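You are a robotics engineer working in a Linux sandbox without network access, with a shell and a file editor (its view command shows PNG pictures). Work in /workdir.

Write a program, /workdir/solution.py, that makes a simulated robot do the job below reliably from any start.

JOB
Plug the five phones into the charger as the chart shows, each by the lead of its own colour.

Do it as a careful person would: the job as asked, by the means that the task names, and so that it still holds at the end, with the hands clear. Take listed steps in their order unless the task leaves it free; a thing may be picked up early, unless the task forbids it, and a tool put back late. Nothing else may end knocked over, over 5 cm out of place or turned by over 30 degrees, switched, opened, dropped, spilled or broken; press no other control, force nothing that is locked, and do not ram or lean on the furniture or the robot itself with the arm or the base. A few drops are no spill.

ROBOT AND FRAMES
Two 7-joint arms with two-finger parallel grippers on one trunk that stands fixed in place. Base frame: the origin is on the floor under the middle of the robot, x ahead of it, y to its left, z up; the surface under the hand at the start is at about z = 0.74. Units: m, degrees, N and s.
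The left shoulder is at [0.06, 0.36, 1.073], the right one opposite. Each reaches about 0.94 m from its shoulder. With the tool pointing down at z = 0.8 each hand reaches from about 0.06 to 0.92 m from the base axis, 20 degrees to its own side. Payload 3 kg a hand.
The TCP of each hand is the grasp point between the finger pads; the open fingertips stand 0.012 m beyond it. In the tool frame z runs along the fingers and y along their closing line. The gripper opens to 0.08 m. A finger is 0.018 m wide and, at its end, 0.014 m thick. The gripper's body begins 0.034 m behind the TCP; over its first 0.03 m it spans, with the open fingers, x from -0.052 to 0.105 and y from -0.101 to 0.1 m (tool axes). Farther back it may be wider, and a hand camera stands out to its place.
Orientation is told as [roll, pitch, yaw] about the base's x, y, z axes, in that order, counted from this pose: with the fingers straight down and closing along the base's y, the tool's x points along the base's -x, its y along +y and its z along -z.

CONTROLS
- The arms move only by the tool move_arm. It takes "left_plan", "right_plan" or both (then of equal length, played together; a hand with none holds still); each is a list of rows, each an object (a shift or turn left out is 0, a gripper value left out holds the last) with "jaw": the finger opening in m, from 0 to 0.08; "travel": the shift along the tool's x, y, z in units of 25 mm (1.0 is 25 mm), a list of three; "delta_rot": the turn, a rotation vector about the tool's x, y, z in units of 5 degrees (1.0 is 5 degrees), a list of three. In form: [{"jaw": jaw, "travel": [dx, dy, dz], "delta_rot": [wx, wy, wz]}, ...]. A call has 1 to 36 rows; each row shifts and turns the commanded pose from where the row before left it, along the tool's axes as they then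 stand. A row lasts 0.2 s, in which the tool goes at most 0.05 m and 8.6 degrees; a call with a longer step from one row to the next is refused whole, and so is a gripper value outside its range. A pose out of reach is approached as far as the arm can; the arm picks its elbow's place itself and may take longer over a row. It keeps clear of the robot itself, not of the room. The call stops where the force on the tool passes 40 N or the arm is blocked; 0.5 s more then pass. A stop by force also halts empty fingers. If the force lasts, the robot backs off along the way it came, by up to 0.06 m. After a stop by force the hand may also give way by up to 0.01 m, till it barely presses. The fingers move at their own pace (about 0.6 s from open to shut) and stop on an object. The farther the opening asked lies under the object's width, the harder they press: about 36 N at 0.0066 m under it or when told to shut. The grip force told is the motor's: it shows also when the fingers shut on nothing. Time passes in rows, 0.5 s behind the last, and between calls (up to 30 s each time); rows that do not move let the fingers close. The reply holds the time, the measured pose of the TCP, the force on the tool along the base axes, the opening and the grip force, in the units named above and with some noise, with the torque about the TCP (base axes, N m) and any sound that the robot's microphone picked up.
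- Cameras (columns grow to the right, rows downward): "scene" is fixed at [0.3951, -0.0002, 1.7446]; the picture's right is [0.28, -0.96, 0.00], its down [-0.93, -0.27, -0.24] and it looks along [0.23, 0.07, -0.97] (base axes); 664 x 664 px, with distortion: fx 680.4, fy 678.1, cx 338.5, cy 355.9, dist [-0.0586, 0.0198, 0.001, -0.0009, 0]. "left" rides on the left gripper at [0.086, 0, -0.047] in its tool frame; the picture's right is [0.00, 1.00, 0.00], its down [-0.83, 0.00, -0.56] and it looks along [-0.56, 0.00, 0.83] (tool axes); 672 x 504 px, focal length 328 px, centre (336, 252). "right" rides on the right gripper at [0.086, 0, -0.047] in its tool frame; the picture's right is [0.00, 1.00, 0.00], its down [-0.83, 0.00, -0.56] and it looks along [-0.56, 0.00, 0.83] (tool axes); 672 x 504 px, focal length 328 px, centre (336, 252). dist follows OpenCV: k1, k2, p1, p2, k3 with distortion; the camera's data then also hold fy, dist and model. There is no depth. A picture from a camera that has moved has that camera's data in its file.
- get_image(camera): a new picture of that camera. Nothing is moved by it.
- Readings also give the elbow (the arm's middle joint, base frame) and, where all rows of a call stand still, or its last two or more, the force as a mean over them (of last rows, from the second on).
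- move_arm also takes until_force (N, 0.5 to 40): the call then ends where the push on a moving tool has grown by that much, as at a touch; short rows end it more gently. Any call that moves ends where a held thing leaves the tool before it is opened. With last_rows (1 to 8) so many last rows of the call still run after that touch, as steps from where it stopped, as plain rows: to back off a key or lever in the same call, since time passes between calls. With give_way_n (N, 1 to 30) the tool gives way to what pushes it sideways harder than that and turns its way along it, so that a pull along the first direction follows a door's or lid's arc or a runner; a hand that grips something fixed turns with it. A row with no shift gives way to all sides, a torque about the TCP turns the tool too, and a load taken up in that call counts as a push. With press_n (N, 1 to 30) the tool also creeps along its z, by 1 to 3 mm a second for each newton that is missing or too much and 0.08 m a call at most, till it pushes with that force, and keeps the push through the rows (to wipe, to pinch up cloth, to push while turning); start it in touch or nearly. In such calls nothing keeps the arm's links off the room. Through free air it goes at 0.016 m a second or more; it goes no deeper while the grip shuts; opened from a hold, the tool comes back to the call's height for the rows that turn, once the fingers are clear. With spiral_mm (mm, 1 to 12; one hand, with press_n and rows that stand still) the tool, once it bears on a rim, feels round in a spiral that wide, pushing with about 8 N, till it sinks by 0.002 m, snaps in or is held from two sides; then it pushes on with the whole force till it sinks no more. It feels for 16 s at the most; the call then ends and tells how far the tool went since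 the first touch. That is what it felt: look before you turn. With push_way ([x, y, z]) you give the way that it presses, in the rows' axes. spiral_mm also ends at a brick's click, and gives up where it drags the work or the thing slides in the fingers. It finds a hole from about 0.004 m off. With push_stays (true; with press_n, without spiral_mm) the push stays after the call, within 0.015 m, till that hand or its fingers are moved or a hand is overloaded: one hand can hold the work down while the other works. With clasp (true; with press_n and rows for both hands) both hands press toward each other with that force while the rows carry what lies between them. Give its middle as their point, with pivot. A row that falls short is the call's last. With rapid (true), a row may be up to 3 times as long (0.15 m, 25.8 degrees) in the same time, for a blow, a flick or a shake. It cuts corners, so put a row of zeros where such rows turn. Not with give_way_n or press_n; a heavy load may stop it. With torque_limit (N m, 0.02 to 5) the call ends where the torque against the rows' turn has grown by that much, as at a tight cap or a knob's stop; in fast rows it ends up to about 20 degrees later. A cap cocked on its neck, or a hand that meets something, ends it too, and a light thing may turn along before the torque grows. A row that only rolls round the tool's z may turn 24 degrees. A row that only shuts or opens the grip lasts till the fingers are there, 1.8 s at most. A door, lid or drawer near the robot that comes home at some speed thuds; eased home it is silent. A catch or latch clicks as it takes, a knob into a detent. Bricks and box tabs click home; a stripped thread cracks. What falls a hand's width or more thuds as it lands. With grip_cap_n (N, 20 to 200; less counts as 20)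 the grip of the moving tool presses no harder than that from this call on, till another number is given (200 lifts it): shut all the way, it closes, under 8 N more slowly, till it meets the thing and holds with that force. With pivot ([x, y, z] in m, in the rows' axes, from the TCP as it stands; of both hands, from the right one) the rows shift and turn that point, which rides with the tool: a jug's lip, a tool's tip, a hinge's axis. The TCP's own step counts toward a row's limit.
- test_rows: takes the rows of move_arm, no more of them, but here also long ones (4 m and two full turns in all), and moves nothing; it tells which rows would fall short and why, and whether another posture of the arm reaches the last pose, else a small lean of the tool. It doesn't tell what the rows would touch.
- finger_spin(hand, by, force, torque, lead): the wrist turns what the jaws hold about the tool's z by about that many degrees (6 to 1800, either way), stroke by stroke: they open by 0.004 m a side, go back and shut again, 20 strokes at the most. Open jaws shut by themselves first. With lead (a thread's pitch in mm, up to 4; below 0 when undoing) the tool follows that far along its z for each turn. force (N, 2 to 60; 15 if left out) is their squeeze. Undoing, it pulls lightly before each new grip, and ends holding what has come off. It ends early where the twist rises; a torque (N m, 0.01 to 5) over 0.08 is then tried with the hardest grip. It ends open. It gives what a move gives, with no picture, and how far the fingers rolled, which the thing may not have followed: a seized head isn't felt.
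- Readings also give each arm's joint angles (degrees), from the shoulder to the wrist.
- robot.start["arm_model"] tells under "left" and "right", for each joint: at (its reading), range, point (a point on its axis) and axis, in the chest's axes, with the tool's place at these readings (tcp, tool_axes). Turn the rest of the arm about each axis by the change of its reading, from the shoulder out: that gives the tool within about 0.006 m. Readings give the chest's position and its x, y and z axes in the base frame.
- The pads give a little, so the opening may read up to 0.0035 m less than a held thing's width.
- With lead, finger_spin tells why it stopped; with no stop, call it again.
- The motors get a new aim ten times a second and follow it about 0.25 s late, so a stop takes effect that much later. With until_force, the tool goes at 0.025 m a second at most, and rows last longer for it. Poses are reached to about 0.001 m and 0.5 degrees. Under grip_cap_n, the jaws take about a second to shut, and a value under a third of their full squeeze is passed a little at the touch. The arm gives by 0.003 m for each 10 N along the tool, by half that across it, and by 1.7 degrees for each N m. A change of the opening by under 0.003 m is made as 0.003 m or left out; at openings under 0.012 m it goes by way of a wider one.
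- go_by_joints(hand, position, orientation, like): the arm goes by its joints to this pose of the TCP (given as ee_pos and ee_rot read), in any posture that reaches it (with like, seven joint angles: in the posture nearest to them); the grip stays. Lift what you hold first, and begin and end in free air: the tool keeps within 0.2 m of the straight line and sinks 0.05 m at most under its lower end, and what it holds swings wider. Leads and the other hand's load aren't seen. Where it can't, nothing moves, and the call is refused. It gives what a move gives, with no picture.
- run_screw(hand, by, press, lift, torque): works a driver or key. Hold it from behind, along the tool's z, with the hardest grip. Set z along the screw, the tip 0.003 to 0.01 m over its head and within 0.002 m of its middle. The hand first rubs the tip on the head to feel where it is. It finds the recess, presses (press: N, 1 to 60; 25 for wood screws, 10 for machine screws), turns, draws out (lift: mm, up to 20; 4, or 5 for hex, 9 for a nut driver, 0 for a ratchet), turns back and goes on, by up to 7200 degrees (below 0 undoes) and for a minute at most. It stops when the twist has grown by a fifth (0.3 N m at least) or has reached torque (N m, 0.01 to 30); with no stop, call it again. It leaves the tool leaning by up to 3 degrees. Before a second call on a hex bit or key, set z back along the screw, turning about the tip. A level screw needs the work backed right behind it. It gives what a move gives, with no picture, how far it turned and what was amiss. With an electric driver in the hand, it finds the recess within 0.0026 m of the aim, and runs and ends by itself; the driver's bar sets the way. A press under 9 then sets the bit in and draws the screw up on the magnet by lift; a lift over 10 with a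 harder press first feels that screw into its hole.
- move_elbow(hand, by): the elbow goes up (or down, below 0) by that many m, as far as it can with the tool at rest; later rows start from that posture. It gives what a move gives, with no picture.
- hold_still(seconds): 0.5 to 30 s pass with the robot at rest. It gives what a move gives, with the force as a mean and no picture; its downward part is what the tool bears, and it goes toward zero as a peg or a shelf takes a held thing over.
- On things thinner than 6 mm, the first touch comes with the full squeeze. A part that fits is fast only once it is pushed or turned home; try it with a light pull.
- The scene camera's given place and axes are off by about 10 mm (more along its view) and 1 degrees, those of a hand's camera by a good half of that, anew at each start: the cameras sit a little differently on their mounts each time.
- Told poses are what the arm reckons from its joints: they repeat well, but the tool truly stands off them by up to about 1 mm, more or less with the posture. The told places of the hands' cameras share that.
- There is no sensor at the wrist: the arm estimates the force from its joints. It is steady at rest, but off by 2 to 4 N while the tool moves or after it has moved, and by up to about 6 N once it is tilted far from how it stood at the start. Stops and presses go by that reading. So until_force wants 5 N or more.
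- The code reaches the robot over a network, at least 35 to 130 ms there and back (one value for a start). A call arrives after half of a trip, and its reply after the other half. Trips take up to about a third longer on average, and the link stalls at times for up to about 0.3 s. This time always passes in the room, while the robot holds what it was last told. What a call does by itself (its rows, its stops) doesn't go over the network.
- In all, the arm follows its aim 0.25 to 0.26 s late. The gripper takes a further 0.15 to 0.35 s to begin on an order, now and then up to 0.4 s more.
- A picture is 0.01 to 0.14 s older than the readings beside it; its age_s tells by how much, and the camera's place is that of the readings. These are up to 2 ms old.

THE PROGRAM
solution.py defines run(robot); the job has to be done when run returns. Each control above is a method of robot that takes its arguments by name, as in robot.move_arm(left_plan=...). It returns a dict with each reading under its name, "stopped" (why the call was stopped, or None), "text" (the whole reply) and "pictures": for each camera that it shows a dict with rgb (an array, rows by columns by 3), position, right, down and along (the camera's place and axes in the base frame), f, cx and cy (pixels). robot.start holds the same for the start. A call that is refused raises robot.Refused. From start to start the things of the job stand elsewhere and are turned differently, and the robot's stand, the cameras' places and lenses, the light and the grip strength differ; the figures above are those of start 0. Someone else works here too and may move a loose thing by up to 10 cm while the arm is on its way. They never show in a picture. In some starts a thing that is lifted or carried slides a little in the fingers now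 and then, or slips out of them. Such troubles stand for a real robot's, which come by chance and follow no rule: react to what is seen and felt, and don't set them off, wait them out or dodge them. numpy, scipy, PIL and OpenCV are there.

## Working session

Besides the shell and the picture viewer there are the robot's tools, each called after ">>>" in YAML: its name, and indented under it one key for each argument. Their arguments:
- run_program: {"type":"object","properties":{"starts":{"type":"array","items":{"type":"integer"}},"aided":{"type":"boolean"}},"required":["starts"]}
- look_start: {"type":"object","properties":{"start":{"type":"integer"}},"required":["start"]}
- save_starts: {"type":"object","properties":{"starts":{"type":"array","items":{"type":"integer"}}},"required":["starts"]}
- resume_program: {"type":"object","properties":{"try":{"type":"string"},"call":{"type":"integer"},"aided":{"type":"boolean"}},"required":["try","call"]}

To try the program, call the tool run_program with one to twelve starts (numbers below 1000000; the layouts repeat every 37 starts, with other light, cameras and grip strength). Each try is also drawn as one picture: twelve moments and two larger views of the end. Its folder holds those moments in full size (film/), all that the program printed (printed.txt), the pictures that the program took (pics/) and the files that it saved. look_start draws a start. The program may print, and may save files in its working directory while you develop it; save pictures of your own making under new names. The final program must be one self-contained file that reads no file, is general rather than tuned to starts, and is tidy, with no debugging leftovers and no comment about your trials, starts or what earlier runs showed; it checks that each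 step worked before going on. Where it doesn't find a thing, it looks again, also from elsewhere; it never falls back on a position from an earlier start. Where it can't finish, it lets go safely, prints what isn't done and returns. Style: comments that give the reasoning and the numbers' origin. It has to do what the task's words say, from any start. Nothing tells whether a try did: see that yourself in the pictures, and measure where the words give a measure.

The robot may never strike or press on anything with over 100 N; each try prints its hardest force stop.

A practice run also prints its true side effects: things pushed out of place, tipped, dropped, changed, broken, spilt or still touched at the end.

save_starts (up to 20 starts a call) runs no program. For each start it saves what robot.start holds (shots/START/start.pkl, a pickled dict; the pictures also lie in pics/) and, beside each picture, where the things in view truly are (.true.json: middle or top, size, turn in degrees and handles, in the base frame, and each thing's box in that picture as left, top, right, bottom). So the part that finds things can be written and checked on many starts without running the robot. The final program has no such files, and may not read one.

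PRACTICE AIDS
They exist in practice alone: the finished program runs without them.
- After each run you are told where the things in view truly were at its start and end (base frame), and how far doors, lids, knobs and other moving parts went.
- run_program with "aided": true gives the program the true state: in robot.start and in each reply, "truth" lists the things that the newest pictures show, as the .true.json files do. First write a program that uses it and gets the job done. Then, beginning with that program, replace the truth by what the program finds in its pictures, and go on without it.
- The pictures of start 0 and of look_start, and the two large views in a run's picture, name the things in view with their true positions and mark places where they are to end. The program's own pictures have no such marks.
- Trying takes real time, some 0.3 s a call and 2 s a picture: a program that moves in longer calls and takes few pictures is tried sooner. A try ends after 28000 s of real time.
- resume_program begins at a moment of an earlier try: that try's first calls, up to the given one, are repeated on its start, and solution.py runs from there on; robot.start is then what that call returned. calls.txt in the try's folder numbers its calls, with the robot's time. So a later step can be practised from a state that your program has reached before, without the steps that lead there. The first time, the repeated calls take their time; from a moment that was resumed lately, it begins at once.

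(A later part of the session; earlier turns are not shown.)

>>> run_program:
  starts: [2,3,4,5,7,8,10,11]
  aided: true

```text
start 2: the program ran to its end; ended at 1085 s after 628 calls; force stops 0; side effects: none; picture: runs/013_start2/film.png
truly, at the start (base frame, m): red charging lead middle [0.544, 0.215, 0.742]; red small plug middle [0.679, 0.215, 0.744], turned -103.0 degrees; red large plug middle [0.665, 0.153, 0.744], turned -103.0 degrees; yellow charging lead middle [0.494, 0.013, 0.742]; yellow small plug middle [0.629, 0.004, 0.744], turned -107.0 degrees; yellow large plug middle [0.61, -0.057, 0.744], turned -107.0 degrees; green charging lead middle [0.578, 0.038, 0.742]; green small plug middle [0.704, -0.017, 0.744], turned -127.0 degrees; green large plug middle [0.661, -0.065, 0.744], turned -119.0 degrees; blue charging lead middle [0.614, -0.116, 0.742]; blue small plug middle [0.717, -0.201, 0.744], turned -119.0 degrees; blue large plug middle [0.748, -0.145, 0.744], turned -119.0 degrees; white charging lead middle [0.59, -0.338, 0.742]; white small plug middle [0.719, -0.38, 0.744], turned -94.0 degrees; white large plug middle [0.725, -0.316, 0.744], turned -94.0 degrees; phone body middle [0.577, -0.618, 0.748], turned -90.0 degrees
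truly, at the end (base frame, m): red charging lead middle [0.612, 0.176, 0.749]; red small plug middle [0.776, 0.207, 0.774], turned -90.0 degrees; red large plug middle [0.682, 0.138, 0.745], turned -97.0 degrees; yellow charging lead middle [0.608, 0.071, 0.749]; yellow small plug middle [0.774, 0.126, 0.773], turned -103.0 degrees; yellow large plug middle [0.679, -0.035, 0.744], turned -101.0 degrees; green charging lead middle [0.648, -0.021, 0.754]; green small plug middle [0.776, 0.039, 0.774], turned -90.0 degrees; green large plug middle [0.776, -0.075, 0.773], turned -90.0 degrees; blue charging lead middle [0.648, -0.226, 0.757]; blue small plug middle [0.776, -0.251, 0.774], turned -90.0 degrees; blue large plug middle [0.776, -0.166, 0.774], turned -89.0 degrees; white charging lead middle [0.653, -0.235, 0.755]; white small plug middle [0.776, -0.334, 0.773], turned -95.0 degrees; white large plug middle [0.776, -0.136, 0.774], turned -91.0 degrees; brown box right front ear middle [0.563, 0.532, 0.741], turned to -0.0 degrees (shut 90.0, open 0.0)
truly, parts that move: brown box right front ear turns from 90 (shut) to 0 (open) degrees: -0 at the start, -0 to -0 on the way, -0 at the end; brown box right side turns from 90 (shut) to 0 (open) degrees: 0 at the start, 0 to 0 on the way, 0 at the end
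Not done (no plug that is due can be seen and taken). Plugs that are not in: red large, yellow large.
moves 28 {'red large': 7, 'yellow large': 7, 'white large': 2, 'blue large': 5, 'blue small': 2}

start 3: the program ran to its end; ended at 568 s after 319 calls; force stops 0; side effects: none; picture: runs/013_start3/film.png
truly, at the start (base frame, m): red charging lead middle [0.483, 0.321, 0.742]; red small plug middle [0.617, 0.301, 0.744], turned -112.0 degrees; red large plug middle [0.594, 0.242, 0.744], turned -112.0 degrees; yellow charging lead middle [0.456, 0.147, 0.742]; yellow small plug middle [0.582, 0.199, 0.744], turned -81.0 degrees; yellow large plug middle [0.592, 0.136, 0.744], turned -81.0 degrees; green charging lead middle [0.523, 0.052, 0.742]; green small plug middle [0.658, 0.049, 0.744], turned -105.0 degrees; green large plug middle [0.642, -0.013, 0.744], turned -105.0 degrees; blue charging lead middle [0.454, -0.114, 0.742]; blue small plug middle [0.588, -0.101, 0.744], turned -71.0 degrees; blue large plug middle [0.567, -0.041, 0.744], turned -71.0 degrees; white charging lead middle [0.533, -0.203, 0.742]; white small plug middle [0.656, -0.262, 0.744], turned -102.0 degrees; white large plug middle [0.669, -0.199, 0.744], turned -102.0 degrees; boxed battery middle [0.599, 0.51, 0.748], turned -90.0 degrees
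truly, at the end (base frame, m): red charging lead middle [0.562, 0.167, 0.759]; red small plug middle [0.676, 0.307, 0.774], turned -90.0 degrees; red large plug middle [0.676, 0.054, 0.774], turned -90.0 degrees; yellow charging lead middle [0.56, 0.123, 0.759]; yellow small plug middle [0.676, 0.223, 0.774], turned -90.0 degrees; yellow large plug middle [0.676, -0.005, 0.774], turned -91.0 degrees; green charging lead middle [0.548, 0.073, 0.755]; green small plug middle [0.676, 0.139, 0.774], turned -90.0 degrees; green large plug middle [0.676, 0.025, 0.774], turned -91.0 degrees; blue charging lead middle [0.547, -0.123, 0.756]; blue small plug middle [0.676, -0.151, 0.774], turned -90.0 degrees; blue large plug middle [0.676, -0.067, 0.774], turned -87.0 degrees; white charging lead middle [0.553, -0.133, 0.757]; white small plug middle [0.676, -0.234, 0.774], turned -93.0 degrees; white large plug middle [0.676, -0.036, 0.775], turned -91.0 degrees; phone body middle [0.477, -0.518, 0.748], turned -90.0 degrees
All five phones are plugged in as the chart shows.
moves 13 {'green large': 2, 'white large': 2, 'green small': 2}

start 4: the program ran to its end; ended at 1296 s after 670 calls; force stops 0; side effects: none; picture: runs/013_start4/film.png
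truly, at the start (base frame, m): red charging lead middle [0.531, 0.045, 0.743]; red small plug middle [0.625, 0.153, 0.744], turned -57.0 degrees; red large plug middle [0.654, 0.087, 0.745], turned -50.0 degrees; yellow charging lead middle [0.607, 0.107, 0.742]; yellow small plug middle [0.74, 0.084, 0.744], turned -115.0 degrees; yellow large plug middle [0.715, 0.025, 0.744], turned -113.0 degrees; green charging lead middle [0.636, -0.112, 0.743]; green small plug middle [0.74, -0.023, 0.744], turned -67.0 degrees; green large plug middle [0.765, -0.082, 0.744], turned -67.0 degrees; blue charging lead middle [0.553, -0.167, 0.743]; blue small plug middle [0.687, -0.182, 0.744], turned -86.0 degrees; blue large plug middle [0.681, -0.121, 0.744], turned -83.0 degrees; white charging lead middle [0.628, -0.233, 0.743]; white small plug middle [0.718, -0.337, 0.744], turned -126.0 degrees; white large plug middle [0.753, -0.284, 0.744], turned -125.0 degrees; boxed battery middle [0.699, 0.36, 0.748], turned -90.0 degrees
truly, at the end (base frame, m): red charging lead middle [0.66, 0.031, 0.757]; red small plug middle [0.776, 0.157, 0.774], turned -90.0 degrees; red large plug middle [0.776, -0.095, 0.774], turned -91.0 degrees; yellow charging lead middle [0.657, -0.041, 0.755]; yellow small plug middle [0.776, 0.073, 0.774], turned -90.0 degrees; yellow large plug middle [0.776, -0.156, 0.774], turned -90.0 degrees; green charging lead middle [0.649, -0.078, 0.758]; green small plug middle [0.776, -0.011, 0.774], turned -89.0 degrees; green large plug middle [0.776, -0.126, 0.774], turned -89.0 degrees; blue charging lead middle [0.652, -0.289, 0.756]; blue small plug middle [0.776, -0.301, 0.774], turned -90.0 degrees; blue large plug middle [0.776, -0.217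, 0.774], turned -89.0 degrees; white charging lead middle [0.655, -0.285, 0.757]; white small plug middle [0.775, -0.385, 0.774], turned -88.0 degrees; white large plug middle [0.776, -0.186, 0.775], turned -91.0 degrees; brown box right front ear middle [0.563, 0.482, 0.741], turned to -0.0 degrees (shut 90.0, open 0.0)
truly, parts that move: brown box right front ear turns from 90 (shut) to 0 (open) degrees: -0 at the start, -0 to -0 on the way, -0 at the end
All five phones are plugged in as the chart shows.
moves 32 {'green large': 5, 'white large': 2, 'blue large': 6, 'green small': 4, 'blue small': 6, 'white small': 5}

start 5: the program ran to its end; ended at 600 s after 345 calls; force stops 0; side effects: none; picture: runs/013_start5/film.png
truly, at the start (base frame, m): red charging lead middle [0.486, 0.059, 0.741]; red small plug middle [0.608, 0.117, 0.744], turned -78.0 degrees; red large plug middle [0.622, 0.055, 0.744], turned -78.0 degrees; yellow charging lead middle [0.625, 0.019, 0.743]; yellow small plug middle [0.739, 0.087, 0.744], turned -71.0 degrees; yellow large plug middle [0.76, 0.027, 0.744], turned -71.0 degrees; green charging lead middle [0.604, -0.107, 0.743]; green small plug middle [0.715, -0.028, 0.744], turned -68.0 degrees; green large plug middle [0.737, -0.089, 0.744], turned -68.0 degrees; blue charging lead middle [0.615, -0.186, 0.743]; blue small plug middle [0.751, -0.205, 0.744], turned -85.0 degrees; blue large plug middle [0.741, -0.143, 0.744], turned -81.0 degrees; white charging lead middle [0.496, -0.224, 0.742]; white small plug middle [0.628, -0.249, 0.744], turned -87.0 degrees; white large plug middle [0.628, -0.185, 0.745], turned -86.0 degrees; phone body middle [0.577, -0.618, 0.748], turned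 -90.0 degrees
truly, at the end (base frame, m): red charging lead middle [0.66, 0.081, 0.757]; red small plug middle [0.776, 0.207, 0.774], turned -90.0 degrees; red large plug middle [0.775, -0.046, 0.774], turned -90.0 degrees; yellow charging lead middle [0.624, 0.086, 0.75]; yellow small plug middle [0.776, 0.123, 0.774], turned -90.0 degrees; yellow large plug middle [0.722, -0.005, 0.744], turned -103.0 degrees; green charging lead middle [0.609, -0.05, 0.75]; green small plug middle [0.776, 0.039, 0.774], turned -90.0 degrees; green large plug middle [0.664, -0.169, 0.744], turned -85.0 degrees; blue charging lead middle [0.604, -0.231, 0.748]; blue small plug middle [0.775, -0.251, 0.774], turned -90.0 degrees; blue large plug middle [0.658, -0.208, 0.745], turned -121.0 degrees; white charging lead middle [0.624, -0.374, 0.749]; white small plug middle [0.776, -0.335, 0.774], turned -90.0 degrees; white large plug middle [0.592, -0.226, 0.745], turned 0.0 degrees; phone body middle [0.577, -0.618, 0.748], turned -90.0 degrees
truly, parts that move: brown box right side turns from 90 (shut) to 0 (open) degrees: 0 at the start, 0 to 0 on the way, 0 at the end; brown box right lid wing turns from 90 (shut) to 0 (open) degrees: 0 at the start, 0 to 0 on the way, 0 at the end
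Not done (no plug that is due can be seen and taken). Plugs that are not in: green large, yellow large, white large, blue large, green small.
moves 17 {'green large': 7, 'white large': 0, 'blue large': 0, 'red small': 2, 'green small': 2, 'blue small': 2}

start 7: the program ran to its end; ended at 507 s after 289 calls; force stops 1, the hardest at 40 N; side effects: none; picture: runs/013_start7/film.png
truly, at the start (base frame, m): red charging lead middle [0.549, 0.193, 0.742]; red small plug middle [0.683, 0.174, 0.744], turned -112.0 degrees; red large plug middle [0.66, 0.115, 0.744], turned -112.0 degrees; yellow charging lead middle [0.484, 0.044, 0.742]; yellow small plug middle [0.62, 0.041, 0.744], turned -105.0 degrees; yellow large plug middle [0.604, -0.021, 0.744], turned -105.0 degrees; green charging lead middle [0.533, -0.203, 0.743]; green small plug middle [0.629, -0.102, 0.744], turned -58.0 degrees; green large plug middle [0.656, -0.159, 0.744], turned -58.0 degrees; blue charging lead middle [0.545, -0.28, 0.743]; blue small plug middle [0.678, -0.27, 0.744], turned -77.0 degrees; blue large plug middle [0.662, -0.208, 0.744], turned -70.0 degrees; white charging lead middle [0.542, -0.41, 0.742]; white small plug middle [0.673, -0.373, 0.744], turned -61.0 degrees; white large plug middle [0.642, -0.317, 0.744], turned -61.0 degrees; boxed battery middle [0.649, 0.36, 0.748], turned -90.0 degrees
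truly, at the end (base frame, m): red charging lead middle [0.61, 0.032, 0.758]; red small plug middle [0.726, 0.157, 0.774], turned -90.0 degrees; red large plug middle [0.727, -0.096, 0.774], turned -90.0 degrees; yellow charging lead middle [0.558, 0.083, 0.749]; yellow small plug middle [0.726, 0.073, 0.774], turned -90.0 degrees; yellow large plug middle [0.604, -0.022, 0.744], turned -109.0 degrees; green charging lead middle [0.585, -0.099, 0.75]; green small plug middle [0.726, -0.011, 0.774], turned -90.0 degrees; green large plug middle [0.69, -0.176, 0.745], turned -75.0 degrees; blue charging lead middle [0.575, -0.252, 0.749]; blue small plug middle [0.725, -0.301, 0.774], turned -90.0 degrees; blue large plug middle [0.676, -0.207, 0.745], turned -112.0 degrees; white charging lead middle [0.574, -0.429, 0.749]; white small plug middle [0.726, -0.385, 0.774], turned -90.0 degrees; white large plug middle [0.621, -0.335, 0.744], turned -63.0 degrees; brown box right front ear middle [0.513, 0.482, 0.741], turned to -0.0 degrees (shut 90.0, open 0.0)
truly, parts that move: brown box right side turns from 90 (shut) to 0 (open) degrees: 0 at the start, 0 to 0 on the way, 0 at the end; brown box inner wall turns from 90 (shut) to 0 (open) degrees: -0 at the start, -0 to -0 on the way, -0 at the end; brown box right front ear turns from 90 (shut) to 0 (open) degrees: -0 at the start, -0 to -0 on the way, -0 at the end
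Not done (no plug that is due can be seen and taken). Plugs that are not in: green large, yellow large, white large, blue large.
moves 14 {'green large': 7, 'yellow large': 0, 'blue large': 0}

start 8: the program ran to its end; ended at 1060 s after 586 calls; force stops 0; side effects: none; picture: runs/013_start8/film.png
truly, at the start (base frame, m): red charging lead middle [0.526, 0.362, 0.742]; red small plug middle [0.659, 0.388, 0.744], turned -92.0 degrees; red large plug middle [0.656, 0.324, 0.744], turned -92.0 degrees; yellow charging lead middle [0.518, 0.197, 0.742]; yellow small plug middle [0.645, 0.243, 0.744], turned -84.0 degrees; yellow large plug middle [0.653, 0.18, 0.744], turned -84.0 degrees; green charging lead middle [0.626, 0.062, 0.743]; green small plug middle [0.73, 0.148, 0.744], turned -64.0 degrees; green large plug middle [0.758, 0.091, 0.744], turned -64.0 degrees; blue charging lead middle [0.63, -0.027, 0.743]; blue small plug middle [0.755, -0.081, 0.744], turned -100.0 degrees; blue large plug middle [0.765, -0.017, 0.744], turned -98.0 degrees; white charging lead middle [0.512, -0.09, 0.743]; white small plug middle [0.647, -0.105, 0.744], turned -83.0 degrees; white large plug middle [0.638, -0.04, 0.745], turned -82.0 degrees
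truly, at the end (base frame, m): red charging lead middle [0.661, 0.23, 0.757]; red small plug middle [0.776, 0.357, 0.774], turned -90.0 degrees; red large plug middle [0.776, 0.104, 0.774], turned -89.0 degrees; yellow charging lead middle [0.657, 0.16, 0.755]; yellow small plug middle [0.776, 0.273, 0.774], turned -90.0 degrees; yellow large plug middle [0.776, 0.044, 0.773], turned -90.0 degrees; green charging lead middle [0.624, 0.12, 0.751]; green small plug middle [0.776, 0.189, 0.774], turned -90.0 degrees; green large plug middle [0.704, -0.013, 0.746], turned -102.0 degrees; blue charging lead middle [0.649, -0.052, 0.754]; blue small plug middle [0.776, -0.101, 0.774], turned -90.0 degrees; blue large plug middle [0.776, -0.017, 0.774], turned -89.0 degrees; white charging lead middle [0.653, -0.089, 0.754]; white small plug middle [0.776, -0.184, 0.773], turned -92.0 degrees; white large plug middle [0.776, 0.014, 0.774], turned -90.0 degrees; phone body middle [0.577, -0.468, 0.748], turned -90.0 degrees
Not done (no plug that is due can be seen and taken). Plugs that are not in: green large.
moves 26 {'green large': 7, 'white large': 5, 'blue large': 6, 'blue small': 2}

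start 10: the program ran to its end; ended at 1023 s after 550 calls; force stops 0; side effects: none; picture: runs/013_start10/film.png
truly, at the start (base frame, m): red charging lead middle [0.526, 0.146, 0.742]; red small plug middle [0.649, 0.204, 0.744], turned -78.0 degrees; red large plug middle [0.662, 0.141, 0.744], turned -78.0 degrees; yellow charging lead middle [0.446, -0.045, 0.742]; yellow small plug middle [0.581, -0.037, 0.744], turned -100.0 degrees; yellow large plug middle [0.57, -0.1, 0.744], turned -100.0 degrees; green charging lead middle [0.491, -0.146, 0.742]; green small plug middle [0.628, -0.107, 0.744], turned -83.0 degrees; green large plug middle [0.617, -0.166, 0.744], turned -88.0 degrees; blue charging lead middle [0.558, -0.193, 0.745]; blue small plug middle [0.626, -0.089, 0.75], turned -26.0 degrees; blue large plug middle [0.693, -0.186, 0.744], turned -88.0 degrees; white charging lead middle [0.585, -0.292, 0.743]; white small plug middle [0.678, -0.391, 0.744], turned -123.0 degrees; white large plug middle [0.713, -0.337, 0.744], turned -121.0 degrees
truly, at the end (base frame, m): red charging lead middle [0.61, 0.031, 0.757]; red small plug middle [0.726, 0.157, 0.773], turned -89.0 degrees; red large plug middle [0.726, -0.095, 0.774], turned -91.0 degrees; yellow charging lead middle [0.608, -0.037, 0.758]; yellow small plug middle [0.726, 0.073, 0.774], turned -90.0 degrees; yellow large plug middle [0.726, -0.156, 0.774], turned -89.0 degrees; green charging lead middle [0.598, -0.063, 0.755]; green small plug middle [0.725, -0.01, 0.773], turned -92.0 degrees; green large plug middle [0.726, -0.126, 0.774], turned -89.0 degrees; blue charging lead middle [0.628, -0.292, 0.75]; blue small plug middle [0.598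, -0.177, 0.745], turned 18.0 degrees; blue large plug middle [0.725, -0.217, 0.774], turned -85.0 degrees; white charging lead middle [0.604, -0.286, 0.754]; white small plug middle [0.726, -0.385, 0.774], turned -90.0 degrees; white large plug middle [0.726, -0.187, 0.774], turned -85.0 degrees; boxed battery middle [0.649, 0.36, 0.748], turned -90.0 degrees
truly, parts that move: brown box right side turns from 90 (shut) to 0 (open) degrees: 0 at the start, 0 to 0 on the way, 0 at the end
Not done (no plug that is due can be seen and taken). Plugs that are not in: green small, blue small.
moves 25 {'green large': 4, 'yellow large': 4, 'white large': 3, 'green small': 2, 'blue small': 7}

start 11: the program ran to its end; ended at 508 s after 301 calls; force stops 1, the hardest at 40 N; side effects: none; picture: runs/013_start11/film.png
truly, at the start (base frame, m): red charging lead middle [0.477, 0.213, 0.743]; red small plug middle [0.612, 0.211, 0.744], turned -105.0 degrees; red large plug middle [0.596, 0.149, 0.745], turned -105.0 degrees; yellow charging lead middle [0.585, 0.146, 0.742]; yellow small plug middle [0.721, 0.143, 0.744], turned -105.0 degrees; yellow large plug middle [0.705, 0.081, 0.744], turned -105.0 degrees; green charging lead middle [0.544, -0.011, 0.742]; green small plug middle [0.677, 0.01, 0.744], turned -95.0 degrees; green large plug middle [0.672, -0.054, 0.744], turned -95.0 degrees; blue charging lead middle [0.595, -0.147, 0.742]; blue small plug middle [0.683, -0.25, 0.744], turned -126.0 degrees; blue large plug middle [0.721, -0.198, 0.744], turned -126.0 degrees; white charging lead middle [0.543, -0.39, 0.742]; white small plug middle [0.675, -0.358, 0.744], turned -63.0 degrees; white large plug middle [0.646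, -0.301, 0.744], turned -63.0 degrees; boxed battery middle [0.649, 0.41, 0.748], turned -90.0 degrees
truly, at the end (base frame, m): red charging lead middle [0.61, 0.081, 0.758]; red small plug middle [0.726, 0.207, 0.774], turned -90.0 degrees; red large plug middle [0.726, -0.045, 0.774], turned -91.0 degrees; yellow charging lead middle [0.607, 0.006, 0.757]; yellow small plug middle [0.726, 0.123, 0.774], turned -90.0 degrees; yellow large plug middle [0.726, -0.106, 0.774], turned -91.0 degrees; green charging lead middle [0.598, -0.009, 0.755]; green small plug middle [0.726, 0.039, 0.774], turned -90.0 degrees; green large plug middle [0.726, -0.076, 0.775], turned -89.0 degrees; blue charging lead middle [0.597, -0.221, 0.756]; blue small plug middle [0.726, -0.251, 0.774], turned -90.0 degrees; blue large plug middle [0.726, -0.166, 0.774], turned -89.0 degrees; white charging lead middle [0.603, -0.234, 0.758]; white small plug middle [0.726, -0.335, 0.774], turned -90.0 degrees; white large plug middle [0.726, -0.135, 0.775], turned -91.0 degrees; boxed battery middle [0.649, 0.41, 0.748], turned -90.0 degrees
truly, parts that move: brown box right front ear turns from 90 (shut) to 0 (open) degrees: -0 at the start, -0 to -0 on the way, -0 at the end; brown box right side turns from 90 (shut) to 0 (open) degrees: 0 at the start, 0 to 0 on the way, 0 at the end
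All five phones are plugged in as the chart shows.
moves 12 {'blue large': 3}
```

```bash
cd /workdir && ls dev dev/src runs | head -100 && wc -l dev/src/*.py && cat dev/src/j_job.py
```

```text
dev:
base.py
cal.pkl
e1.py
e2.py
e3.py
e4.py
e5.py
e6.py
geo.py
lg.py
lib.py
mk.sh
mont.py
src
t1.py
t10.py
t2.py
t3.py
t4.py
t5.py
t6.py
t7.py
t8.py
t9.py
z_dev.py

dev/src:
a_head.py
b_cam.py
c_pads.py
d_rack.py
e_chart.py
f_table.py
g_arm.py
h_setup.py
i_plan.py
j_job.py

runs:
003_start0
004_start0
005_start0
006_start0
007_start0
008_start0
008_start1
008_start10
008_start16
008_start26
008_start9
009_start0
009_start10
009_start26
010_start11
010_start12
010_start2
010_start3
010_start4
010_start47
010_start5
010_start6
010_start7
010_start8
011_start0
011_start2
011_start3
012_start0
012_start2
012_start3
013_start10
013_start11
013_start2
013_start3
013_start4
013_start5
013_start7
013_start8
   26 dev/src/a_head.py
  103 dev/src/b_cam.py
   62 dev/src/c_pads.py
  120 dev/src/d_rack.py
   92 dev/src/e_chart.py
  186 dev/src/f_table.py
  103 dev/src/g_arm.py
   68 dev/src/h_setup.py
  132 dev/src/i_plan.py
  281 dev/src/j_job.py
 1173 total

# ---------------------------------------------------------------- the job

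class Job:
    """The work on the ten plugs, one move at a time, each after a new look at the table."""

    def __init__(self, arms, sockets):
        self.arms, self.sockets = arms, sockets
        self.seated = set()
        self.tries = dict.fromkeys(sockets, 0)
        self.table = None
        self.plugs = {}

    # ------------------------------------------------------------ looking

    def survey(self, variant=0):
        """Look at the whole table with both hands; note which plugs are in and where the rest lie."""
        # Places of the TCP and its pitch: first from over the leads, then from elsewhere.
        x, left, right, z, pitch = ((-0.14, 0.20, -0.13, 0.22, 14), (-0.20, 0.30, -0.22, 0.24, 14),
                                    (-0.12, 0.13, -0.17, 0.17, 5))[variant % 3]
        # The hand that is at work gets out of the way first.
        views = [arm.look_from([x, left if arm.side > 0 else right, z], tool_axes(pitch=pitch), OPEN)
                 for arm in sorted(self.arms, key=lambda arm: arm.parked)]
        for (colour, kind), socket in self.sockets.items():
            if socket in self.seated and is_plugged(views, socket, colour, kind) is False:
                log("not plugged", colour, kind)
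                self.seated.remove(socket)
        self.table = TableMap(views, self.seated, (-0.33, -0.42), (0.0, 0.50), MM)
        self.plugs = {}
        for colour in COLOURS:
            wanted = [kind for kind in SHAPES if self.sockets[colour, kind] not in self.seated]
            for plug in self.table.plugs(colour) if wanted else []:
                if plug.score > 0.5 and wanted:
                    # From this far the size may be mistaken; the near look settles it.
                    kind = plug.kind if plug.kind in wanted else wanted[0]
                    wanted.remove(kind)
                    self.plugs[colour, kind] = plug._replace(kind=kind)
        snap(self, views)

    def look_closely(self, arm, plug, around):
        """The plug and the table round it from 0.18 m above, or None if it is not there."""
        for other in self.arms:
            if other is not arm:
                other.park()
        yaw = np.clip(around.yaw, -45, 45)
        centre = (plug.frame.origin + around.origin) / 2
        half = 0.10 + np.abs(plug.frame.origin - centre)[:2]
        for ahead, height, pitch in ((0.04, 0.115, 15), (0.0, 0.14, 5)):
            # Where the arm cannot get over the plug, the camera has to look farther ahead.
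            while pitch > -10 and arm.spare_reach(Frame(centre, yaw).world([ahead, 0, height]),
                                                  tool_axes(0, pitch, yaw)) < 0.01:
                pitch, ahead = pitch - 5, ahead - 0.008
            view = arm.look_from(Frame(centre, yaw).world([ahead, 0, height]), tool_axes(0, pitch, yaw), OPEN)
            table = TableMap([view], self.seated, centre[:2] - half, centre[:2] + half, MM / 2)
            for near in table.plugs(plug.colour):
                log("  near", near.kind, near.frame.origin[:2], near.frame.yaw, near.score, "pitch", pitch)
                if (np.linalg.norm(near.frame.origin - plug.frame.origin) < 0.02
                        and near.score > min(0.75, plug.score - 0.05)):
                    return near, table
        return None

    # ------------------------------------------------------------ choosing

    def fits(self, socket):
        """Whether a plug may go into this socket now.

        A finger just fits between two of the charger's plugs, with 0.3 mm to spare; so the
        row is grown outward from the first plug, and each new one has one neighbour only."""
        row = [other for other in self.seated if other < 5]
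        return socket not in self.seated and (
            socket >= 5 or not row or min(abs(socket - other) for other in row) == 1)

    def buried(self, socket):
        """The loose plugs of other leads that a cord from this socket would hang over."""
        colour = next(colour for (colour, _), other in self.sockets.items() if other == socket)
        return [plug for plug in self.plugs.values()
                if plug.colour != colour and blocks(plug.frame.origin, socket)]

    def burials(self, socket):
        """The fewest plugs that must be moved aside if the row goes on with this socket."""
        if socket >= 5:
            return 0
        row = {other for other in self.seated if other < 5} | {socket}
        under = {port: [self.sockets[plug.colour, plug.kind] for plug in self.buried(port)] for port in range(5)}
        counts = []
        for rest in itertools.permutations(set(range(5)) - row):
            order = (socket,) + rest
            if all(row & {port - 1, port + 1} or set(order[:i]) & {port - 1, port + 1}
                   for i, port in enumerate(order) if i):
                counts.append(len({other for i, port in enumerate(order)
                                   for other in under[port] if other in order[i + 1:]}))
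        return min(counts, default=0)

    def partner(self, plug):
        """The socket in which the lead's other end is seated, or None."""
        socket = self.sockets[plug.colour, "small" if plug.kind == "large" else "large"]
        return socket if socket in self.seated else None

    def choose(self):
        """The next plug, a grasp on it, and whether it is to go in; None if there is none."""
        choices = []
        for key, plug in self.plugs.items():
            socket = self.sockets[key]
            if not self.fits(socket) or self.tries[key] >= MAX_TRIES:
                continue
            # Plugs near the rack go first, before finished leads come to hang over them.
            cost = 1.5 * self.burials(socket) + 0.3 * self.tries[key] - plug.frame.origin[0]
            grasp = direct_grasp(self.arms, self.table, plug, socket, self.seated)
            if grasp is None:
                grasp = loose_grasp(self.arms, self.table, plug, self.seated)
                if grasp:
                    choices.append((cost + 0.5 + grasp.clutter / 200, plug, grasp, False))
                continue
            buried = [other for other in self.buried(socket) if self.tries[other.colour, other.kind] < 2]
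            choices.append((cost + 3 * len(buried), plug, grasp, True))
            for other in buried:
                aside = loose_grasp(self.arms, self.table, other, self.seated)
                if aside:
                    choices.append((cost + 1 + aside.clutter / 200, other, aside, False))
        return min(choices, key=lambda choice: choice[0])[1:] if choices else None

    # ------------------------------------------------------------ handling

    def take(self, grasp):
        """Pinch the thing; True if the opening then tells that the fingers hold it."""
        arm = grasp.arm
        tcp, axes = tool_pose(grasp.frame, grasp.pitch)
        arm.move((tcp + CARRY * UP, axes), jaw=grasp.width + ROOM, rest=2)
        stopped = arm.move((tcp + 12 * MM * UP, axes), step=0.005, until_force=12)
        stopped = stopped or arm.move((tcp, axes), step=0.002, until_force=12)
        # On a cord the fingers stop 4 mm up, and still get hold of a plug's upper half.
        log("  down", (arm.tcp - tcp) / MM, stopped)
        if stopped and arm.tcp[2] > tcp[2] + 4 * MM:
            return False
        arm.grip(0.0)
        log("  gap", arm.gap)
        # The pads give by 1 to 2 mm; a wider gap has another cord in it.
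        return grasp.width - 3.5 * MM < arm.gap < grasp.width - 0.2 * MM

    def let_go(self, arm, aside=0.0, room=ROOM):
        """Open the fingers by no more than is needed, and draw them straight up."""
        arm.shift([0, aside, 0], jaw=arm.gap + room, rest=5)
        arm.shift(15 * MM * UP, step=0.003, rest=0)
        arm.move((np.r_[arm.tcp[:2], 0.1], arm.axes), step=0.02, rest=0)

    def lift(self, grasp, back, height):
        """Raise what is held, drawing it back from the rack. False if it is lost."""
        tcp, axes = tool_pose(grasp.frame, grasp.pitch, height)
        tcp = tcp + back
        return not grasp.arm.move((tcp - 0.6 * height * UP, axes), (tcp, axes), step=0.012, rest=0)

    def put_down(self, plug, grasp):
        """Lay the lifted plug where it is easy to take; back in its place if there is none."""
        arm = grasp.arm
        goal = free_spot(self.arms, self.table, plug, grasp, self.sockets[plug.colour, plug.kind],
                         self.partner(plug), self.seated) or grasp.frame
        log("  put down at", goal.origin[:2], goal.yaw)
        if not arm.move((np.r_[goal.origin[:2], arm.tcp[2]], tool_axes(0, grasp.pitch, goal.yaw)), step=0.012):
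            arm.move(tool_pose(goal, grasp.pitch, SKIM + MM), step=0.004, until_force=8)
        self.let_go(arm)

    def approach(self, arm, before, touch, axes, offsets):
        """Bring the tongue to 2 mm before the socket. The hand goes in a little to one
        side, lest a finger catch on the back of a neighbour, and then slides into line."""
        for offset in offsets:
            aside = np.array([0, offset, 0])
            if arm.place(before + aside, axes, step=0.005):
                return False
            if not arm.move((touch + aside - [2 * MM, 0, 0], axes), step=0.002, until_force=10):
                if offset:
                    arm.move((touch - [2 * MM, 0, 0], axes), step=0.001, rest=2)
                return True
            log("  caught", (arm.tcp - touch) / MM)
            # Stopped this near, it is the tongue that has touched.
            if arm.tcp[0] > touch[0] - 4 * MM:
                return True
        return False

    def push_home(self, arm, home):
        """Push till the plug snaps in: straight, and feeling round only if it stands on the rim."""
        def push(force, **options):
            arm.play([{}] * 3, press_n=force, push_way=arm.axes[0].tolist(), **options)
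            log("  pushed", force, *options.values(), (arm.tcp - home) / MM, arm.heard("snap"), arm.reply[arm.hand + "_ee_rot"])
            return arm.heard("snap") and not arm.heard("pop")

        # The catch lies 3 mm before the end and takes 13 N, and friction adds to that.
        if push(22):
            return True
        if arm.tcp[0] < home[0] - 5 * MM and push(18, spiral_mm=4):
            return True
        return arm.tcp[0] > home[0] - 5 * MM and push(30)

    def insert(self, plug, grasp):
        """Carry the lifted plug to its socket and push it home; True if it snapped in."""
        arm, socket = grasp.arm, self.sockets[plug.colour, plug.kind]
        home, axes = seated_pose(socket, plug.kind, grasp.pitch)
        touch = home - [SHAPES[plug.kind].tongue, 0, 0]
        before = touch - [0.012, 0, 0]
        above = np.r_[before[:2], arm.tcp[2]]
        beside = [other for other in self.seated if max(socket, other) < 5 and abs(other - socket) == 1]
        away = sum(other - socket for other in beside)
        # A seated plug can swing by 4 degrees, which is 2 mm at its back.
        offsets = [3 * away, 4.5 * away] if away else [0, 1, -1, 2, -2] if beside else [0]
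        if arm.move((above, axes), step=0.02):
            return False
        if self.approach(arm, before, touch, axes, np.array(offsets) * MM):
            log("  before", (arm.tcp - home) / MM, arm.gap)
            if arm.gap > grasp.width - 3.5 * MM and self.push_home(arm, home):
                self.seated.add(socket)
                self.let_go(arm, MM * away, 3 * MM if beside else ROOM)
                return True
        arm.move((np.r_[before[0], arm.tcp[1:]], arm.axes), (above, axes), step=0.005)
        return False

    def handle(self, plug, grasp, direct):
        """One move: put the plug in, or else lay it where that can be done later."""
        arm = grasp.arm
        self.tries[plug.colour, plug.kind] += 1
        seen = self.look_closely(arm, plug, grasp.frame)
        if seen is None:
            return
        plug, table = seen
        socket = self.sockets[plug.colour, plug.kind]
        grasp = None
        if self.fits(socket) and (direct or not self.buried(socket) and not self.burials(socket)):
            grasp = direct_grasp([arm], table, plug, socket, self.seated)
        direct = grasp is not None
        grasp = grasp or loose_grasp([arm], table, plug, self.seated)
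        if grasp is None:
            return
        log("  grasp", direct, grasp.frame.origin[:2], grasp.pitch, grasp.width, grasp.clutter)
        if not self.take(grasp):
            self.let_go(arm)
            return
        nose = plug.frame.world([SHAPES[plug.kind].length / 2 + SHAPES[plug.kind].tongue, 0, 0])
        back = np.array([min(0.0, -0.015 - nose[0]), 0, 0])
        # A plug that goes in is lifted over everything; one that is moved is drawn out
        # from under what lies on it.
        if not self.lift(grasp, back, CARRY if direct else DRAG):
            self.let_go(arm)
        elif not (direct and self.insert(plug, grasp)):
            self.put_down(plug, grasp)

    def work(self):
        misses = 0
        while misses < 3:
            self.survey(misses)
            if len(self.seated) == len(self.sockets):
                return
            choice = self.choose()
            if choice:
                misses = 0
                log(choice[0].colour, choice[0].kind, choice[0].frame.origin[:2], choice[0].frame.yaw, choice[1].arm.hand, choice[2], choice[1].clutter)
                self.handle(*choice)
            else:
                misses += 1
        raise Unfinished("no plug that is due can be seen and taken")


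MAX_TRIES = 7


def run(robot):
    arms = [Arm(robot, hand) for hand in SIDE]
    job = None
    try:
        for arm in arms:
            arm.park()
        rack = locate_rack(arms)
        for arm in arms:
            calibrate_on_rack(arm, rack)
            arm.park()
        job = Job(arms, learn_sockets(arms))
        job.work()
        print("All five phones are plugged in as the chart shows.")
    except (Unfinished, robot.Refused) as trouble:
        left = [" ".join(key) for key, socket in job.sockets.items() if socket not in job.seated] if job else ["all"]
        print(f"Not done ({trouble}). Plugs that are not in: {', '.join(left)}.")
    for arm in arms:
        arm.park()
    finish(job)
```

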